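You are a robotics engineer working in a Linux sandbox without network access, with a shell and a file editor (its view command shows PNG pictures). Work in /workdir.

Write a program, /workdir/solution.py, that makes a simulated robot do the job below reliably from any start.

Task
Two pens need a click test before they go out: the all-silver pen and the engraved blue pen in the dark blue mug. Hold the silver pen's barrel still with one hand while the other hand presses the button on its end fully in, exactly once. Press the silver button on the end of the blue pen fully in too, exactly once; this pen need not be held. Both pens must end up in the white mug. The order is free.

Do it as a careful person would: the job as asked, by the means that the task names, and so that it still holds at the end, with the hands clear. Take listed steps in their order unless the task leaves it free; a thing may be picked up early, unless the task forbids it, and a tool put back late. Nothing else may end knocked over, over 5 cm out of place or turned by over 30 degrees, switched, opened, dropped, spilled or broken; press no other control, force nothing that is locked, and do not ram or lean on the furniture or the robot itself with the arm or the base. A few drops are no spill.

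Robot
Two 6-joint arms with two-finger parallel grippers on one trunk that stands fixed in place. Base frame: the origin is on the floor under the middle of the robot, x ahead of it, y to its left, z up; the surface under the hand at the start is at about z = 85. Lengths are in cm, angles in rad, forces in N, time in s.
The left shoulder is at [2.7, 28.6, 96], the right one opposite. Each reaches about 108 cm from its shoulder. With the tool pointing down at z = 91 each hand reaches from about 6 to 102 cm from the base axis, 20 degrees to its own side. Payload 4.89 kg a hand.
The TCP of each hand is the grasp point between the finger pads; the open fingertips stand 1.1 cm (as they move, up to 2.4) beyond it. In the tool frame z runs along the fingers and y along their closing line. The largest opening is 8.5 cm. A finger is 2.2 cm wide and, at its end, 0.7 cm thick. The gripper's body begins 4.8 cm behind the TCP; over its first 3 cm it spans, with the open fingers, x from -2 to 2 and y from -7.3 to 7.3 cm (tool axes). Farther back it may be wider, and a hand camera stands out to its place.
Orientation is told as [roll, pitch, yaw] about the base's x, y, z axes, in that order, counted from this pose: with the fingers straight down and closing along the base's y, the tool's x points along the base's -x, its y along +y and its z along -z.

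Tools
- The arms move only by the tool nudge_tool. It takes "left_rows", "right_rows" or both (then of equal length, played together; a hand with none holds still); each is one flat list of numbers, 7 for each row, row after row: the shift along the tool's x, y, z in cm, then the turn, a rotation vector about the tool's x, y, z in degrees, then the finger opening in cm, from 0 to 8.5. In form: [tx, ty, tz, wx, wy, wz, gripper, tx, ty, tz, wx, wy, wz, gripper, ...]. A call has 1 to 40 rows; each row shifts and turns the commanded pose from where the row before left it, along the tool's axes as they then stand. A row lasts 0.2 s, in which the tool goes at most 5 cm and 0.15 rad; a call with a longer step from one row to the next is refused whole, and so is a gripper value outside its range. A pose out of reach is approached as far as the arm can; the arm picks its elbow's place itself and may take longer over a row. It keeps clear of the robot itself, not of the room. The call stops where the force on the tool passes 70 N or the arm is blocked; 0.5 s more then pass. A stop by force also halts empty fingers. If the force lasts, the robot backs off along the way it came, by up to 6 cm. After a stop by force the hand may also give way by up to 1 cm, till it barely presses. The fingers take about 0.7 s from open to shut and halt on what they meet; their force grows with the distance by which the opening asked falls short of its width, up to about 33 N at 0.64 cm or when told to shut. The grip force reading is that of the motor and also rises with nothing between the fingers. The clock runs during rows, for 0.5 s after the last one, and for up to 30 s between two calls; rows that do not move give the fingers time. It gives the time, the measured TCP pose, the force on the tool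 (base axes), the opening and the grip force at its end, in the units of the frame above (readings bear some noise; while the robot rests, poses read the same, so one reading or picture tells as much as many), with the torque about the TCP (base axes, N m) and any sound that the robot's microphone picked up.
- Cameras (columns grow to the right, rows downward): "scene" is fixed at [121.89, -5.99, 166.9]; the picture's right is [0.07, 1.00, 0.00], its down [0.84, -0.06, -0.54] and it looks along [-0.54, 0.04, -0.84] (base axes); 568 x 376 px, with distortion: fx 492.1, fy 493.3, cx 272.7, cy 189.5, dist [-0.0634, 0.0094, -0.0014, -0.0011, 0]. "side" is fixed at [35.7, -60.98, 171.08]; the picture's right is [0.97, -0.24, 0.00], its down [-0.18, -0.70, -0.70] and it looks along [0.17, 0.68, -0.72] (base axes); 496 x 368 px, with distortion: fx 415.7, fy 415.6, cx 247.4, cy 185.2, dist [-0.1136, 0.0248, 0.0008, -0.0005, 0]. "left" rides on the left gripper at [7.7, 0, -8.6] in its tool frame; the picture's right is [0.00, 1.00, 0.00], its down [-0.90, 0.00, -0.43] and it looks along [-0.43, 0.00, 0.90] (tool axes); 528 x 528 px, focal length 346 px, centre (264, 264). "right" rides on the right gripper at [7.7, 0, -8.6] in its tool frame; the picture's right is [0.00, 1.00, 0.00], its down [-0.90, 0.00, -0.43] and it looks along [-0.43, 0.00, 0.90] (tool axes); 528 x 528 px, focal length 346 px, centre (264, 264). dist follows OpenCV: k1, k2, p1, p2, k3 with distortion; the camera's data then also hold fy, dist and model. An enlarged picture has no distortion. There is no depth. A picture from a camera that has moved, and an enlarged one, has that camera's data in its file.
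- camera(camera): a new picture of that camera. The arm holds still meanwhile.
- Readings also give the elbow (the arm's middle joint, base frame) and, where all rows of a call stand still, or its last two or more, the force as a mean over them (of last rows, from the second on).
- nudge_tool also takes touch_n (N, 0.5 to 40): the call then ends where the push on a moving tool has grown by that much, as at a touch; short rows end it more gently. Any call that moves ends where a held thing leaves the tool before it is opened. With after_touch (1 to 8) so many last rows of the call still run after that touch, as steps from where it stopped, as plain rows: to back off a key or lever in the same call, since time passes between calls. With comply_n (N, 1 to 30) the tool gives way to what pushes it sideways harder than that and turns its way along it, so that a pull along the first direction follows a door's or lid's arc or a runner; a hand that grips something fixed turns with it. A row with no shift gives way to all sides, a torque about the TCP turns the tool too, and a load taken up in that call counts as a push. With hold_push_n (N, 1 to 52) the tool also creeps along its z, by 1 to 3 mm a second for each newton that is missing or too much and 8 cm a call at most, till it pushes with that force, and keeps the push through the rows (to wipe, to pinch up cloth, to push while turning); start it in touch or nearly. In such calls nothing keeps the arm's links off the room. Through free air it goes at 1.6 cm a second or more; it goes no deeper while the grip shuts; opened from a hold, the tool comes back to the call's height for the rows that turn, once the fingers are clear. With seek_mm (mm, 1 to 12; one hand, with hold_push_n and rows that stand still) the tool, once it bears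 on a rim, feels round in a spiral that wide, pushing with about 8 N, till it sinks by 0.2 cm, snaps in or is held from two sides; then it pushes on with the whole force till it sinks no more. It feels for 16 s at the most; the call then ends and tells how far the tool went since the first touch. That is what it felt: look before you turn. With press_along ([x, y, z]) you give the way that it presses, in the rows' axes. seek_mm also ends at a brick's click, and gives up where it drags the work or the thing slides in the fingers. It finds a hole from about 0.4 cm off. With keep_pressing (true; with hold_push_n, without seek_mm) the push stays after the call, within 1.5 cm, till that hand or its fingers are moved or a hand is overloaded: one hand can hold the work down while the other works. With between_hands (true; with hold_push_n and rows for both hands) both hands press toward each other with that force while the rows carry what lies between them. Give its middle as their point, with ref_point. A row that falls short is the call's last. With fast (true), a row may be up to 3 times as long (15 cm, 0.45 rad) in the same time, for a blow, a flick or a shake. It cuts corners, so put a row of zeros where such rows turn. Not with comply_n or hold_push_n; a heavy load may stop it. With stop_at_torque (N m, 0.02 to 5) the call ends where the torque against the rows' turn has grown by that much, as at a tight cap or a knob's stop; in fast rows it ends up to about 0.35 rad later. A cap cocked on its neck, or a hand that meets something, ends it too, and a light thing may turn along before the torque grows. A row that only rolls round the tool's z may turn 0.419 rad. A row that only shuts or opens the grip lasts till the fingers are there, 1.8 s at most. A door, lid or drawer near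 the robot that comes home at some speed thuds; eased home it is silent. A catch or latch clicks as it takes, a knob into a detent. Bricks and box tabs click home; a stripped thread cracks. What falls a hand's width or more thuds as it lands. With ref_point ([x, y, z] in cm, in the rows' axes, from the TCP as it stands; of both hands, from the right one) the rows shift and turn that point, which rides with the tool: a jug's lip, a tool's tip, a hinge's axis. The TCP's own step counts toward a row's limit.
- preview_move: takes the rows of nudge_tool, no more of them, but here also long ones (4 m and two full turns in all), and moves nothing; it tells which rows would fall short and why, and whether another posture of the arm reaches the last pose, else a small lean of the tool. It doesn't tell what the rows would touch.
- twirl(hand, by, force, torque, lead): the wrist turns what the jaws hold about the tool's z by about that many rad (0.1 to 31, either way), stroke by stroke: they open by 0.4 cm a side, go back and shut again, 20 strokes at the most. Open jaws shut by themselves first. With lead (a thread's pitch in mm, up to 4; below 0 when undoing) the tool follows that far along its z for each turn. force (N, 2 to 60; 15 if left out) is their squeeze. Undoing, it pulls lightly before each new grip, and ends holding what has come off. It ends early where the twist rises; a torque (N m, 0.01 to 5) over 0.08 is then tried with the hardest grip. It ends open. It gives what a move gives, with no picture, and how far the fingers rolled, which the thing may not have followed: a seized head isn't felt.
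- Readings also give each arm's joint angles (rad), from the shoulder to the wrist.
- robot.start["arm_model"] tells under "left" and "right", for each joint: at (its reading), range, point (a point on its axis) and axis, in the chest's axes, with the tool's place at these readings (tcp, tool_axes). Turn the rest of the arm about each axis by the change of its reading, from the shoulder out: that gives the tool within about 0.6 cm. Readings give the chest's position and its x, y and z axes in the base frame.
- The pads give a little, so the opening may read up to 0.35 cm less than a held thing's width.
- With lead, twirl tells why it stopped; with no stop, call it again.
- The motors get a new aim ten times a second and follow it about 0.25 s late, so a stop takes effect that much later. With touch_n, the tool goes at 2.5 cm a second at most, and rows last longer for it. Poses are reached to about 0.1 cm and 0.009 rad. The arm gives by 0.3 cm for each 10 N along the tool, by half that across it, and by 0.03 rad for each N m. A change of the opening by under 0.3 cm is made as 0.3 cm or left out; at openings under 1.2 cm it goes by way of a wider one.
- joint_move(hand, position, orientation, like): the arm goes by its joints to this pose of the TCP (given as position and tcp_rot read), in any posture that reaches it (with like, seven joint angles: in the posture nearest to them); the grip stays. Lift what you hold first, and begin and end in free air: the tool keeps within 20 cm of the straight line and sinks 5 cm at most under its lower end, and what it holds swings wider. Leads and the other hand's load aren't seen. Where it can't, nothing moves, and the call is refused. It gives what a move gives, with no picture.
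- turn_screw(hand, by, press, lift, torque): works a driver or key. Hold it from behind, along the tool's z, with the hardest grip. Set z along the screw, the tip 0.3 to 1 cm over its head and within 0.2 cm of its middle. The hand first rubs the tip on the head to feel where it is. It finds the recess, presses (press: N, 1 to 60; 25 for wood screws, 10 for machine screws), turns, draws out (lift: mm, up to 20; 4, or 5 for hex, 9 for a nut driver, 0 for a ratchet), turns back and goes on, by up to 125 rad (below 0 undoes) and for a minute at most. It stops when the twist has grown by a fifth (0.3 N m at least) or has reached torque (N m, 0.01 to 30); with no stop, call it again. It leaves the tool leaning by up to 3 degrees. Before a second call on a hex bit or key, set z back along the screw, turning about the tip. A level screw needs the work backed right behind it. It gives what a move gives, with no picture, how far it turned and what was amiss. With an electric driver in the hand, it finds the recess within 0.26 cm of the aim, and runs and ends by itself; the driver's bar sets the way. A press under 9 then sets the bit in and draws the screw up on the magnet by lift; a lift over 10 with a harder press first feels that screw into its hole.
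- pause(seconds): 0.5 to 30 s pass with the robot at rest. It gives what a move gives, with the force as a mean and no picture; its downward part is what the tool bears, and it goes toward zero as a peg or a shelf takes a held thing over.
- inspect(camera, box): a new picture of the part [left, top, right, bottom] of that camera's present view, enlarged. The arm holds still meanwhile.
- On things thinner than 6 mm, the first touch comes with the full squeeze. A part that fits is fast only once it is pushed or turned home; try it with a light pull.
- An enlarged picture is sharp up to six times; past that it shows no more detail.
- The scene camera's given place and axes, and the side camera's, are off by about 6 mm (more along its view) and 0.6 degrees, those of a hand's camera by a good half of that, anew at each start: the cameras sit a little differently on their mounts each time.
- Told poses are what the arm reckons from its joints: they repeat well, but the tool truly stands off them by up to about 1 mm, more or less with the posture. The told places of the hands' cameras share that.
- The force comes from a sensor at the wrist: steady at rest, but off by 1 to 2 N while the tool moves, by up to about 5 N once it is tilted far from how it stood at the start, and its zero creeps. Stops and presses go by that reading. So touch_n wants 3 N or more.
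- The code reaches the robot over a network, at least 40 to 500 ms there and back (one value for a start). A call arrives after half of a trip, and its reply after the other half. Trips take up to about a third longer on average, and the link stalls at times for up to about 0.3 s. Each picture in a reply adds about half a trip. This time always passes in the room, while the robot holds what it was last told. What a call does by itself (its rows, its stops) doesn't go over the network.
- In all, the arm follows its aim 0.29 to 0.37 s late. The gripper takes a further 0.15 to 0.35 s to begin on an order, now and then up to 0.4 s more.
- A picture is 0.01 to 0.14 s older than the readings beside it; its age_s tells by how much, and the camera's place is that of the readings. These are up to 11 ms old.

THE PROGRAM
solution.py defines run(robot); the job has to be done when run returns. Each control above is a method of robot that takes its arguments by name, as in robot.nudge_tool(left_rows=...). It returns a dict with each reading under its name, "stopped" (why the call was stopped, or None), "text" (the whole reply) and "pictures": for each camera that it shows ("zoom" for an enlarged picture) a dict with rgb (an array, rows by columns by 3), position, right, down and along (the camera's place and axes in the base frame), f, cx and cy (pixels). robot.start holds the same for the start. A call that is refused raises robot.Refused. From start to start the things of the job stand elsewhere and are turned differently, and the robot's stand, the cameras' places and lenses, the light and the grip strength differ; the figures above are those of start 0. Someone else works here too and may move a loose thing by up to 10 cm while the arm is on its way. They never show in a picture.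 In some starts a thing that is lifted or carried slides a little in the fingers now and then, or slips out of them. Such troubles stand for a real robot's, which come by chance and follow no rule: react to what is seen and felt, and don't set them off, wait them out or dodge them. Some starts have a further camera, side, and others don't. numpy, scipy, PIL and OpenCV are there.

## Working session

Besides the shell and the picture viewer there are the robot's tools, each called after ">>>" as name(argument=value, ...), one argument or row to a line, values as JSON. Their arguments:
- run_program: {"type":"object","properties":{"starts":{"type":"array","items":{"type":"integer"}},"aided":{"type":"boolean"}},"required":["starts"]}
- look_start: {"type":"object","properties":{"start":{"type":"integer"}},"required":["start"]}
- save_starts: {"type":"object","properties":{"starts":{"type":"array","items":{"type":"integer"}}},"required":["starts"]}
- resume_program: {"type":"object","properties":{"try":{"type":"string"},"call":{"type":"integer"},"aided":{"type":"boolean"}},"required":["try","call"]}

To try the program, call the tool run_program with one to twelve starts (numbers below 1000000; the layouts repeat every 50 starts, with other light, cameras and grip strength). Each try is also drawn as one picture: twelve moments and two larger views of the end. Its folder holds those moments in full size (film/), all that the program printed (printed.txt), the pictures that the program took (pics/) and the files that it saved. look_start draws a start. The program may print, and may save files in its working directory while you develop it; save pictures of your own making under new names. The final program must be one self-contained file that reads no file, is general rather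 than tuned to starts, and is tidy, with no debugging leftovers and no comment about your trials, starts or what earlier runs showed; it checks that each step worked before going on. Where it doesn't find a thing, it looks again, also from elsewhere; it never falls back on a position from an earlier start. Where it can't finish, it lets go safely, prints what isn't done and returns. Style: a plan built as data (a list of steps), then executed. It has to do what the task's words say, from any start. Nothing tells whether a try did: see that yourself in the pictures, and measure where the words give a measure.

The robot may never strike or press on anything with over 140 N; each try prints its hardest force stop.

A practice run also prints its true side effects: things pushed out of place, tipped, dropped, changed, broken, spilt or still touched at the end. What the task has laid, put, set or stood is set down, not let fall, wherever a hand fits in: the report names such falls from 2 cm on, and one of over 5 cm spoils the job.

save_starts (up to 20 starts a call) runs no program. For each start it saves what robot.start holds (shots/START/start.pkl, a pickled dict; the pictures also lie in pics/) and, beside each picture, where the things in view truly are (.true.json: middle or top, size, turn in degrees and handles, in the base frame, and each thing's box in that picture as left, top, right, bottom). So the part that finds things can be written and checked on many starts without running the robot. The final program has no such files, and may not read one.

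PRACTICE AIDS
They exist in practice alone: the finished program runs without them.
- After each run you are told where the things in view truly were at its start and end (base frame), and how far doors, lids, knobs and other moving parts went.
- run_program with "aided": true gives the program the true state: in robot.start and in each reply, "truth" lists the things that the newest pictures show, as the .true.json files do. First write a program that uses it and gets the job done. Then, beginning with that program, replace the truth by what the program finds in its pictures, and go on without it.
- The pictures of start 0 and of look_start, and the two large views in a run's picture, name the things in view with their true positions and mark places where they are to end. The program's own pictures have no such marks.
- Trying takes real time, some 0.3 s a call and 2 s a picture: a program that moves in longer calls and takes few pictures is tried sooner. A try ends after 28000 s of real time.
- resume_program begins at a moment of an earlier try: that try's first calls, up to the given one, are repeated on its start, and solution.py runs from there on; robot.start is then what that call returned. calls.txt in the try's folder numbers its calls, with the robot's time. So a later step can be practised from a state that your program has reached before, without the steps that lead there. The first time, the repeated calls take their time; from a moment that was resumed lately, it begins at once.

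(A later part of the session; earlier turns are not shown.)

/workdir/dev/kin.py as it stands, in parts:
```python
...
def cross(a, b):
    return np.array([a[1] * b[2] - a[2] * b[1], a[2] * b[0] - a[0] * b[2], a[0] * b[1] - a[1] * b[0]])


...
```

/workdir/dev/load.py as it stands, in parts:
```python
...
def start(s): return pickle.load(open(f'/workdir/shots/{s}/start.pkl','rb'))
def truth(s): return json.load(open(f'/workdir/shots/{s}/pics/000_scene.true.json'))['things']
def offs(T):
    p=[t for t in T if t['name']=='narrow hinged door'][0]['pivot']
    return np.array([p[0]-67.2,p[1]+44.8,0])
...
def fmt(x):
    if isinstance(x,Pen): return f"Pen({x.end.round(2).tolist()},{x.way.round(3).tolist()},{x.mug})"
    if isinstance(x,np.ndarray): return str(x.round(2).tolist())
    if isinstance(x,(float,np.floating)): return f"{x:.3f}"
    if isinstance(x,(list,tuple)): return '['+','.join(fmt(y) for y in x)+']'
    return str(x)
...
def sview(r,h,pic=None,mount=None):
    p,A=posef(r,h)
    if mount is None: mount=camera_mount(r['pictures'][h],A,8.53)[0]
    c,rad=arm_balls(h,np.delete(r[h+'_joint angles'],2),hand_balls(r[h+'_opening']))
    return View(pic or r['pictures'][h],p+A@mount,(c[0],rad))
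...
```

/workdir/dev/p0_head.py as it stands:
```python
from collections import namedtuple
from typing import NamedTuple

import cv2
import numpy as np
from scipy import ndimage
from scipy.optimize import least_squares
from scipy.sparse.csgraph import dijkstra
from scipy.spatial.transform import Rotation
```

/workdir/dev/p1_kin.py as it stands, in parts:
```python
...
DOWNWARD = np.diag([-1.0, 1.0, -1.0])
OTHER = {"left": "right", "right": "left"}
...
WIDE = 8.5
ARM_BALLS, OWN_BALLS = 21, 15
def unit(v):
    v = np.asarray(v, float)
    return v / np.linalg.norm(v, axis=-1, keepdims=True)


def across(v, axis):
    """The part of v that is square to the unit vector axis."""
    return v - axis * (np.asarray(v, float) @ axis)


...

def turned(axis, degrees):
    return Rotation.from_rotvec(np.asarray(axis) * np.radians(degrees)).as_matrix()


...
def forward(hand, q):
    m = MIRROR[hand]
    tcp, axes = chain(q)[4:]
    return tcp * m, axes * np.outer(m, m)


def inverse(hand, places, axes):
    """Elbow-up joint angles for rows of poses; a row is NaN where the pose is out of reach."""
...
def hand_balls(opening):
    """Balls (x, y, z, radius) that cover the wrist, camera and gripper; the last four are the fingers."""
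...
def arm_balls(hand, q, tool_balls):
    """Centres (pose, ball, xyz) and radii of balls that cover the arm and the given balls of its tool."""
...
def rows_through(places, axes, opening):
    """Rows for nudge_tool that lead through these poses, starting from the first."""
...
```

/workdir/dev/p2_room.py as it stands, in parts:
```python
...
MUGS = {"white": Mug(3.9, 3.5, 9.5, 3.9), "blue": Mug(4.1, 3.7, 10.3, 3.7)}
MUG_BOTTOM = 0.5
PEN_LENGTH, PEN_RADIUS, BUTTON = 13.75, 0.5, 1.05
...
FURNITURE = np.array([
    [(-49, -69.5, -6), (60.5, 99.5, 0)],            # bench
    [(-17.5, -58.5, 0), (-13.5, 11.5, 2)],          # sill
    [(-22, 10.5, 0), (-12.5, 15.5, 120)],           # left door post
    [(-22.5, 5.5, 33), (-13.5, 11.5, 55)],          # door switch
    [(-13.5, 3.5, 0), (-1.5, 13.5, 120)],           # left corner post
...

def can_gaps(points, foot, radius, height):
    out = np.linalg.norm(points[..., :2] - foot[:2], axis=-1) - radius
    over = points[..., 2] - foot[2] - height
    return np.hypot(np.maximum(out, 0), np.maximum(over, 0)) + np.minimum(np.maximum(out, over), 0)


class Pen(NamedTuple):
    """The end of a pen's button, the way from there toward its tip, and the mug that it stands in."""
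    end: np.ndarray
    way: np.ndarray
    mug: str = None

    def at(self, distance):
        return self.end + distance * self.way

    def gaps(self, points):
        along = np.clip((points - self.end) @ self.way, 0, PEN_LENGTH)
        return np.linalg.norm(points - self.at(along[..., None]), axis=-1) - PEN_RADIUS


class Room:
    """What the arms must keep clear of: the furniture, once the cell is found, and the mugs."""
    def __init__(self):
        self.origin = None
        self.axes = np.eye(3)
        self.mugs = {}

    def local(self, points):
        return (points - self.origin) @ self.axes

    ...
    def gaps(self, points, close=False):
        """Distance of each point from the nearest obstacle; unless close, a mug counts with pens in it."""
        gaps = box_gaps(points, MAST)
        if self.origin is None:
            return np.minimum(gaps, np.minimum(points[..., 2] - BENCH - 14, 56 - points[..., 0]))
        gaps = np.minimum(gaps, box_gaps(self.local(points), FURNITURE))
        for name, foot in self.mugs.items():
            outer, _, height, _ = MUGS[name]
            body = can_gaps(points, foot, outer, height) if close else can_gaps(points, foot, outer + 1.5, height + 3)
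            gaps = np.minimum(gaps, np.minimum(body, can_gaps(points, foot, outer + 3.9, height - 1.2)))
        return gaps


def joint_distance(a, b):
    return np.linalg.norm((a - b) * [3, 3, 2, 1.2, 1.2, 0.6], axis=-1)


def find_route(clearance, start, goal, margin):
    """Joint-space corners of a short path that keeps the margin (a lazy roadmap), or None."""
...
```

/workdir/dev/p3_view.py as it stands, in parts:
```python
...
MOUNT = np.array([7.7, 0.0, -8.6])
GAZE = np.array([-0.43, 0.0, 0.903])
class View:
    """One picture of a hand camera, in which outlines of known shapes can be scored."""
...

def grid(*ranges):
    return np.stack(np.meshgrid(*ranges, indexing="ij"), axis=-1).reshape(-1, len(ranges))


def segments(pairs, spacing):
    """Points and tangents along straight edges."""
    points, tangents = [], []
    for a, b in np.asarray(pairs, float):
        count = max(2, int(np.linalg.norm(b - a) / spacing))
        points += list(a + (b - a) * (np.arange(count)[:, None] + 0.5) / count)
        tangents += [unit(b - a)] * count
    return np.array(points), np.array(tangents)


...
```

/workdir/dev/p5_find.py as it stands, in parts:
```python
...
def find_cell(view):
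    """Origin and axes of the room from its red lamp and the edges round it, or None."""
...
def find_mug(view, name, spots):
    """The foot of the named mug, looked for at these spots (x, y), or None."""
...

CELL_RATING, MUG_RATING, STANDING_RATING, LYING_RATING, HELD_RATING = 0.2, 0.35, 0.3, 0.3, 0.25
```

View /workdir/v/f.png

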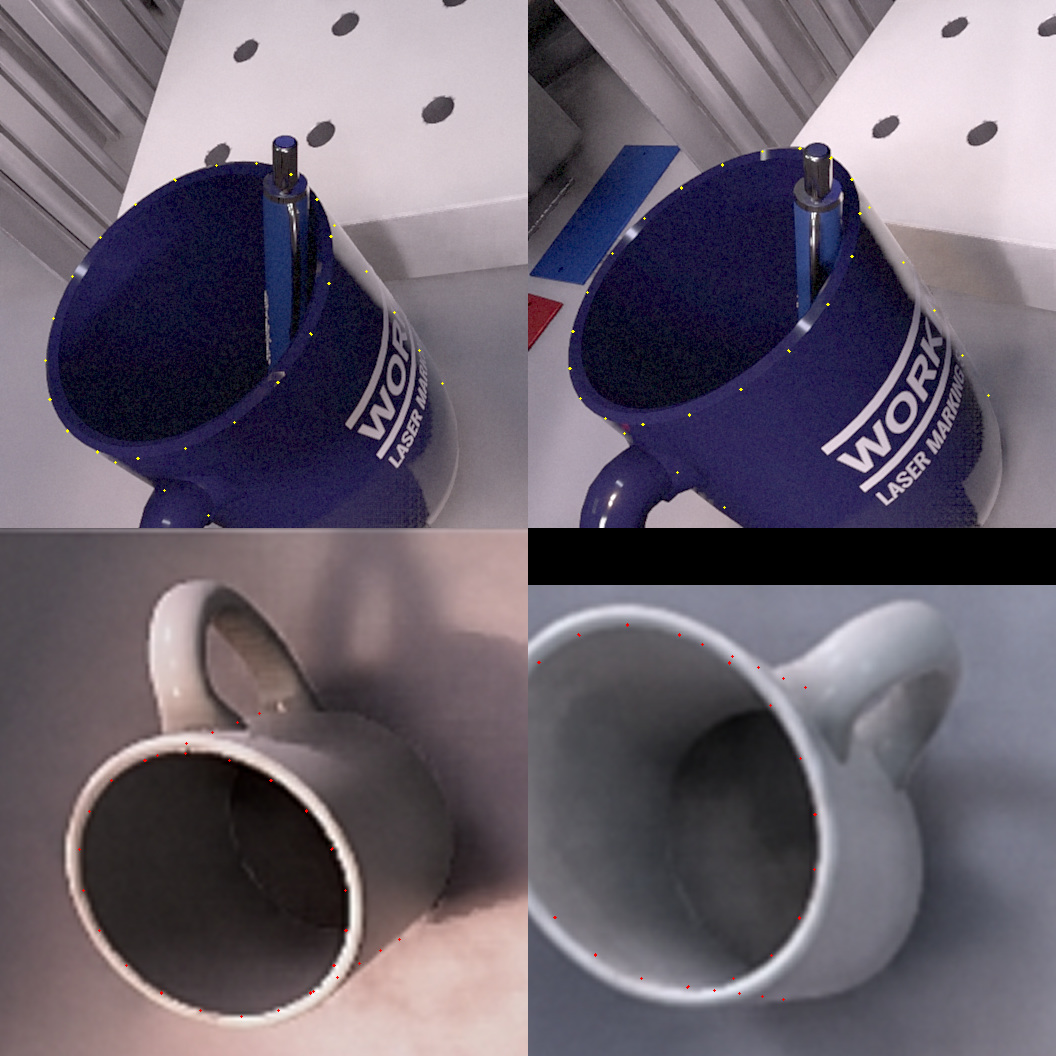

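```bash
cd /workdir; sed -i 's/MUGS = {"white".*/MUGS = {"white": Mug(3.95, 3.57, 9.45, 3.95), "blue": Mug(4.05, 3.65, 10.4, 3.55)}/' dev/p2_room.py
cat > /tmp/b.py <<'E'
exec(open('/workdir/dev/load.py').read())
N=[]
def NOTE(*a): N.append(a)
for s in range(0,20):
    r=start(s);T=truth(s);m=[t for t in T if t['name']=='mug' and t['size'][2]<10][0];c=np.array(m['centre']);o=offs(T)
    out=[s]
    for h in('left','right'):
        v=sview(r,h);N.clear();f=find_cell(v)
        out+=['|',(f[0]-o-[84.6,13.6,85])[:2] if f else None,round(np.degrees(N[0][1][2]),1) if f else '',round(N[0][2],2)]
        N.clear();f=find_mug(v,'white',o[:2]+grid(np.arange(37,66,.4),np.arange(-50,20,.4)))
        y=np.radians(m['yaw']);R=np.array([[np.cos(y),np.sin(y)],[-np.sin(y),np.cos(y)]])
        out+=[R@(f-c)[:2] if f is not None else None,round(N[-1][3] if f is not None else N[0][3],2)]
    print(*[fmt(x) for x in out])
E
time python /tmp/b.py
```

```text
0 | [0.11, -0.13] -0.400 0.570 [-1.72, -0.03] 0.720 | None  0 None 0.310
1 | [-0.03, 0.17] 0.200 0.610 [-1.97, 0.23] 0.770 | None  0 None 0.300
2 | [-0.27, 0.31] 0.100 0.540 None 0.340 | None  0 [-1.77, 0.0] 0.800
3 | [-0.64, 0.05] -0.600 0.590 None 0.220 | None  0 [-2.19, 0.65] 0.500
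4 | [-0.3, -0.04] -0.300 0.560 [-1.63, 0.04] 0.600 | [-0.34, 0.18] 0.600 0.520 [-2.12, -0.02] 0.700
5 | [-0.04, 0.64] -0.300 0.520 [-1.6, 0.01] 0.550 | [0.49, -0.41] -0.500 0.460 [-1.73, -0.19] 0.680
6 | [0.04, -0.47] -0.800 0.520 None 0.300 | None  0 [-1.9, -0.07] 0.670
7 | [-0.3, 0.31] -0.200 0.540 None 0.230 | None  0 [-1.67, 0.17] 0.770
8 | [-0.14, 0.44] -0.300 0.600 [-2.08, -0.18] 0.620 | [0.17, 0.06] 0.400 0.490 [-1.91, 0.04] 0.720
9 | [0.15, -0.26] -1.100 0.540 None 0.330 | None  0 [-1.83, -0.13] 0.680
10 | [-0.03, 0.35] -0.500 0.460 None 0.250 | [0.18, -0.45] -0.100 0.470 [-1.89, -0.16] 0.740
11 | [0.17, -0.32] -0.300 0.500 [-1.17, 0.15] 0.690 | [-0.3, -0.19] -0.100 0.590 [-1.66, -0.31] 0.850
12 | [-0.64, 0.52] 0.100 0.590 [-1.86, -0.32] 0.800 | None  0 [34.59, 35.89] 0.370
13 | [0.5, -0.78] -0.400 0.470 None 0.130 | None  0 [-1.82, 0.09] 0.800
14 | [-0.09, 0.23] -0.400 0.610 [-1.89, -0.04] 0.690 | None  0 [-2.08, 0.17] 0.700
15 | [0.04, 0.03] -0.400 0.560 [-1.96, 0.04] 0.730 | None  0 [-1.95, -0.08] 0.720
16 | [-0.21, 0.08] -0.600 0.500 None 0.230 | None  0 [-1.61, -0.12] 0.740
17 | [0.03, -0.24] -0.400 0.620 [-2.0, -0.13] 0.760 | [-0.08, -0.29] -0.300 0.430 [-1.9, 0.05] 0.600
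18 | [0.3, -0.2] -1.000 0.550 None 0.230 | None  0 [-1.74, 0.45] 0.700
19 | [0.18, -0.35] -0.500 0.560 None 0.150 | None  0 [-1.64, -0.04] 0.780
real	0m22.746s
user	0m22.189s
sys	0m0.683s
```

```bash
cd /workdir; df -h . | tail -1; python - <<'E'
s=open('dev/p1_kin.py').read()
i=s.index('def across');j=s.index('def turned')
s=s[:i]+'''def dot(a, b):
    return (np.asarray(a, float) * b).sum(-1, keepdims=True)


def heading(turn, dip=0.0):
    """Unit vectors from compass angles and dips under the horizon, in degrees."""
    t, d = np.broadcast_arrays(np.radians(turn), np.radians(dip))
    return np.stack([np.cos(t) * np.cos(d), np.sin(t) * np.cos(d), -np.sin(d)], axis=-1)


def compass(v):
    return np.degrees(np.arctan2(v[1], v[0]))


def aim(z, x_hint):
    """Axes (columns) with z as given and x toward the hint; for a tool, the fingers and the camera's side."""
    z = unit(z)
    x = unit(x_hint - z * dot(x_hint, z))
    return np.stack(np.broadcast_arrays(x, np.cross(z, x), z), axis=-1)


def grid(*ranges):
    return np.stack(np.meshgrid(*ranges, indexing="ij"), axis=-1).reshape(-1, len(ranges))


'''+s[j:]
open('dev/p1_kin.py','w').write(s)
s=open('dev/p3_view.py').read()
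i=s.index('def grid');j=s.index('def segments');s=s[:i]+s[j:]
open('dev/p3_view.py','w').write(s)
s=open('dev/p2_room.py').read()
s=s.replace('''        self.mugs = {}
''','''        self.mugs = {}
        self.filled = {"blue"}
''')
s=s.replace("unless close, a mug counts with pens in it.","unless close, a filled mug counts with its pens.")
s=s.replace('''            body = can_gaps(points, foot, outer, height) if close else can_gaps(points, foot, outer + 1.5, height + 3)
            gaps = np.minimum(gaps, np.minimum(body, can_gaps(points, foot, outer + 3.9, height - 1.2)))
''','''            pens = name in self.filled and not close
            gaps = np.minimum(gaps, can_gaps(points, foot, outer + 1.5 * pens, height + 3 * pens))
            gaps = np.minimum(gaps, can_gaps(points, foot, outer + HANDLE, height - 1.2))
''').replace("MUG_BOTTOM = 0.5","MUG_BOTTOM, HANDLE = 0.5, 3.9")
s=s.replace('''class Pen(''','''def wall_gaps(points, name, foot):
    """Distance of each point from a mug's wall."""
    outer, inner, height, _ = MUGS[name]
    out = np.abs(np.linalg.norm(points[..., :2] - foot[:2], axis=-1) - (outer + inner) / 2) - (outer - inner) / 2
    return np.hypot(np.maximum(out, 0), np.maximum(points[..., 2] - foot[2] - height, 0))


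class Pen(''')
s=s.replace('''    def gaps(self, points):
        along''','''    def moved(self, place, axes):
        """This pen, told in a tool's frame, in the base frame."""
        return Pen(place + axes @ self.end, axes @ self.way)

    def seen_from(self, place, axes):
        return Pen((self.end - place) @ axes, self.way @ axes)

    def gaps(self, points):
        along''')
open('dev/p2_room.py','w').write(s)
s=open('dev/p5_find.py').read()
s=s.replace("0.2, 0.35, 0.3, 0.3, 0.25","0.35, 0.45, 0.3, 0.3, 0.25")
open('dev/p5_find.py','w').write(s)
E
cat > dev/p4_rig.py <<'E'
# ---------------------------------------------------------------- driving the robot

PARKS = {"left": (36, 24, 120), "right": (38, -27, 120)}


class Trouble(Exception):
    """A step did not work out; the plan may try it again."""


class Rig:
    """The robot with its latest readings, moved along paths that keep clear of the room."""

    def __init__(self, robot):
        self.robot = robot
        self.state = robot.start
        self.room = Room()
        self.mount = {hand: MOUNT for hand in OTHER}
        self.opening = {hand: WIDE for hand in OTHER}
        self.held = None    # the pen in the right hand, in that tool's frame
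        self.clicks = 0

    def pose(self, hand):
        turn = Rotation.from_euler("xyz", self.state[hand + "_tcp_rot"]).as_matrix()
        return np.array(self.state[hand + "_position"], float), turn @ DOWNWARD

    def joints(self, hand):
        return np.delete(self.state[hand + "_joint angles"], 2)

    def force(self, hand):
        return np.array(self.state[hand + "_contact_force"], float)

    def load(self, hand):
        if hand == "left" or self.held is None:
            return np.zeros((0, 4))
        return np.column_stack([self.held.at(np.linspace(0.3, PEN_LENGTH - 0.3, 9)[:, None]), np.full(9, 0.7)])

    def balls(self, hand, q=None, opening=None, loaded=True):
        tool = hand_balls(self.opening[hand] if opening is None else opening)
        return arm_balls(hand, self.joints(hand) if q is None else q, np.vstack([tool, self.load(hand)[:99 * loaded]]))

    def clearance(self, hand, q, opening=None, close=False, other=None):
        """Least gap of the arm for rows of joint angles, the other arm standing as it does or at other.

        For close work the fingers and their load are left out."""
        centres, radii = self.balls(hand, q, opening, not close)
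        if close:
            centres, radii = centres[:, :-4], radii[:-4]
        arm, tool = slice(ARM_BALLS), slice(ARM_BALLS, None)
        others, other_radii = self.balls(OTHER[hand], other)
        gaps = [self.room.gaps(centres[:, arm]) - radii[arm], self.room.gaps(centres[:, tool], close) - radii[tool],
                ball_gaps(centres[:, tool], radii[tool], centres[:, :OWN_BALLS], radii[:OWN_BALLS]) + 1.5,
                ball_gaps(centres, radii, others, other_radii)]
        return np.nan_to_num(np.hstack(gaps).min(1), nan=-99)

    def carry_clearance(self, hand, q):
        """Clearance that also keeps a load low, over the bench, and above any mug in front of the cell."""
        gaps, count = self.clearance(hand, q), len(self.load(hand))
        if count:
            x, y, z = np.moveaxis(self.room.local(self.balls(hand, q)[0][:, -count:]), -1, 0)
            limits = [x - FURNITURE[0, 0, 0] + 3, y - FURNITURE[0, 0, 1], 36 - z,
                      np.maximum(z - MUGS["white"].height, x - FURNITURE[1, 0, 0] + 2)]
            gaps = np.minimum(gaps, np.nan_to_num(np.hstack(limits).min(1), nan=-99))
        return gaps

    def send(self, hand, rows, **options):
        """Plays rows; gives the reason where the robot stopped early."""
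        for first in range(0, len(rows), 40):
            flat = [float(v) for row in rows[first:first + 40] for v in row]
            self.state = self.robot.nudge_tool(**{hand + "_rows": flat}, **options)
            self.clicks += sum(line.count("click") for line in self.state["text"].splitlines()
                               if line.startswith("heard"))
            LOG(self, hand)
            if self.held is not None and self.state["right_opening"] < 0.3:
                self.held = None
                raise Trouble("the pen has slipped out of the fingers")
            if self.state["stopped"]:
                return self.state["stopped"]
        return None

    def grip(self, hand, opening):
        if opening != self.opening[hand]:
            self.opening[hand] = opening
            self.send(hand, [[0] * 6 + [opening]] * 2)

    def line(self, hand, place, axes=None, step=1.5, **options):
        """Straight move in steps of at most step cm; gives the reason where it stopped early."""
        start, start_axes = self.pose(hand)
        turn = Rotation.from_matrix(start_axes.T @ (start_axes if axes is None else axes)).as_rotvec()
        count = int(max(np.linalg.norm(place - start) / step, np.linalg.norm(turn) / 0.07)) + 1
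        t = np.linspace(0, 1, count + 1)[:, None]
        rows = rows_through(start + t * (place - start), start_axes @ Rotation.from_rotvec(t * turn).as_matrix(),
                            self.opening[hand])
        return self.send(hand, rows, **options)

    def glide(self, hand, place, axes=None, step=1.5, **options):
        """Straight move that has to arrive."""
        stopped = self.line(hand, place, axes, step, **options)
        if stopped:
            raise Trouble(stopped)

    @contextmanager
    def returning(self, hand):
        """Takes the hand back to where it stands now, if what is done meanwhile goes wrong."""
        place, axes = self.pose(hand)
        try:
            yield
        except Trouble:
            self.line(hand, place, axes)
            raise

    def travel(self, hand, goal, margin=2.0):
        """Goes to these joint angles by a path that keeps clear."""
        if joint_distance(goal, self.joints(hand)) < 0.02:
            return
        corners = find_route(lambda q: self.carry_clearance(hand, q), self.joints(hand), goal, margin)
        if corners is None:
            raise Trouble(f"no clear way for the {hand} arm")
        for a, b in zip(corners, corners[1:]):
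            rows = rows_through(*forward(hand, np.linspace(a, b, 21)), 0)
            size = max(np.linalg.norm(rows[:, :3], axis=1).max() / 4, np.linalg.norm(rows[:, 3:6], axis=1).max() / 7)
            t = np.linspace(0, 1, int(size * 20 * 1.3) + 3)[:, None]
            places, axes = forward(hand, a + (b - a) * (t - 0.3 * np.sin(2 * np.pi * t) / (2 * np.pi)))
            places[0], axes[0] = self.pose(hand)
            stopped = self.send(hand, rows_through(places, axes, self.opening[hand]))
            if stopped:
                raise Trouble(stopped)

    def choose(self, hand, places, axes, costs=0.0, margin=2.0):
        """Index and joint angles of the best clear pose; low costs, short ways and wide gaps count as good."""
        q = inverse(hand, places, axes)
        costs = np.nan_to_num(costs + 0.2 * joint_distance(q, self.joints(hand)), nan=np.inf, posinf=np.inf)
        order = np.argsort(costs)[:np.isfinite(costs).sum()]
        for some in np.array_split(order, len(order) // 400 + 1) if len(order) else ():
            gaps = self.carry_clearance(hand, q[some])
            if gaps.max() > margin:
                best = some[np.argmin(np.where(gaps > margin, costs[some] - 0.2 * np.minimum(gaps, 4), np.inf))]
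                return best, q[best]
        raise Trouble(f"no clear pose for the {hand} arm")

    def reach(self, hand, places, axes, costs=0.0, margin=2.0):
        """Travels to the best of these poses and gives its index."""
        best, q = self.choose(hand, places, axes, costs, margin)
        self.travel(hand, q, margin)
        return best

    def workable(self, hand, places, axes, opening, margin=1.0, other=None):
        """A cost for each pose of close work: 0 where the arm reaches it and keeps clear, else infinite."""
        q = inverse(hand, places, axes)
        costs = np.full(len(q), np.inf)
        reached = np.flatnonzero(np.isfinite(q[:, 0]))
        for some in np.array_split(reached, len(reached) // 400 + 1) if len(reached) else ():
            gaps = self.clearance(hand, q[some], opening, True, None if other is None else other[some])
            costs[some] = np.where(gaps > margin, 0, np.inf)
        return costs

    def park(self, hand):
        shifts = grid(*[(0, -5, 5)] * 3)
        self.reach(hand, PARKS[hand] + shifts, np.tile(DOWNWARD, (len(shifts), 1, 1)), np.abs(shifts).sum(1))

    def view(self, hand, target=None, span=None, picture=None):
        """A picture of the hand's camera: the given one, a new one, or one enlarged to span cm round a target."""
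        if picture is None and span is None:
            picture = self.robot.camera(camera=hand)["pictures"][hand]
        place, axes = self.pose(hand)
        position = place + axes @ self.mount[hand]
        if picture is None:
            whole = self.robot.start["pictures"][hand]
            size = np.array(whole["rgb"].shape[1::-1])
            x, y, z = (target - position) @ axes @ aim(GAZE, (1, 0, 0))
            half = int(np.clip(whole["f"] * span / max(z, 1), 50, size.min() / 2))
            middle = np.clip(np.array([y, -x]) * whole["f"] / max(z, 1) + size / 2, half, size - half).astype(int)
            box = [int(v) for v in (*(middle - half), *(middle + half))]
            picture = self.robot.inspect(camera=hand, box=box)["pictures"]["zoom"]
        centres, radii = zip(*(self.balls(side, loaded=False) for side in OTHER))
        return View(picture, position, (np.hstack(centres)[0], np.hstack(radii)))

    def face(self, hand, target, distance, turn, dip):
        """Points the hand's camera at the target from about this distance, gazing about along (turn, dip)."""
        self.grip(hand, WIDE)
        scales, turns, dips, flips = grid((1, 1.2, 1.5), np.arange(-75, 76, 15), np.arange(-20, 31, 10), (-1, 1)).T
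        gazes = heading(turn + turns, dip + dips)
        axes = aim(gazes, flips[:, None] * heading(turn + turns, dip + dips - 90)) @ aim(GAZE, (1, 0, 0)).T
        eyes = target - distance * scales[:, None] * gazes
        costs = 4 * (scales - 1) + np.degrees(np.arccos(np.clip(gazes @ heading(turn, dip), -1, 1))) / 10
        sight = eyes[:, None] + np.linspace(0, 0.7, 8)[:, None] * (target - eyes)[:, None]
        blocked = np.minimum(self.room.gaps(sight, True), ball_gaps(sight, np.zeros(8), *self.balls(OTHER[hand])))
        places = eyes - axes @ self.mount[hand]
        self.reach(hand, places, axes, costs + 10 * (blocked.min(1) < 1) + np.abs(turns) / 100, 2.5)


E
python - <<'E'
s=open('/workdir/dev/p2_room.py').read()
s=s.replace('''def can_gaps(''','''def ball_gaps(centres, radii, others, other_radii):
    """Gap (pose, ball) from each ball to the nearest of the others."""
    return (np.linalg.norm(centres[:, :, None] - others[:, None], axis=-1) - other_radii).min(-1) - radii


def can_gaps(''',1)
open('/workdir/dev/p2_room.py','w').write(s)
s=open('/workdir/dev/p0_head.py').read()
open('/workdir/dev/p0_head.py','w').write(s.replace("from typing","from contextlib import contextmanager\nfrom typing"))
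E
cat runs/006_start0/log.txt 2>/dev/null | cut -c1-260 | head -40; ls runs/006_start0 runs/007_start0
```

```text
/dev/vda        252G  1.8G   80G   3% /
runs/006_start0:
calls.txt
film
film.png
p0.pkl
p1.pkl
p2.pkl
p3.pkl
pics
printed.txt
solution.py

runs/007_start0:
calls.txt
film
film.png
pics
printed.txt
solution.py
```

```bash
cd /workdir; cut -c1-230 runs/007_start0/printed.txt | head -32; tail -12 runs/009_start2/log.txt | cut -c1-250
```

```text
mug [42.2, 0.7, 89.7] [42.22964163  0.66628322 90.5       ]
l t 4.3 [44.02, 28.03, 108.04] F [0.3, -0.1, 0.6] op 8.53 0.2  
t 18.67628989060911
Traceback (most recent call last):
  File "solution.py", line 11, in run
    rig.reach(h,[tcp+5*a],[A])
    ~~~~~~~~~^^^^^^^^^^^^^^^^^
  File "<string>", line 117, in reach
aid.Trouble: no clear pose for the right arm
r t 31.9 [57.91, -3.76, 112.56] F [1.0, -1.0, -1.2] op 0.96 23.8  
   in hand engraved ballpoint pen [-6.38  0.07  3.64]  
   in hand pen button [ 0.08 -0.01  1.15] [-0.93  0.    0.38] -0.0
r t 33.7 [51.11, -8.87, 112.54] F [1.5, -1.2, -1.3] op 0.96 23.4  
   in hand engraved ballpoint pen [-6.42  0.03  3.55]  
   in hand pen button [ 0.09 -0.03  1.14] [-0.93  0.    0.38] -0.0
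r t 35.7 [60.95, -10.8, 112.66] F [1.0, -1.1, -1.0] op 0.96 24.6  
   in hand engraved ballpoint pen [-6.37  0.11  3.61]  
   in hand pen button [0.02 0.02 1.26] [-0.93 -0.    0.37] -0.0
r t 37.9 [50.95, -3.78, 112.58] F [1.5, -1.0, -1.3] op 0.96 23.5  
   in hand engraved ballpoint pen [-6.36  0.06  3.55]  
   in hand pen button [ 0.08 -0.    1.21] [-0.93 -0.    0.38] -0.0
```

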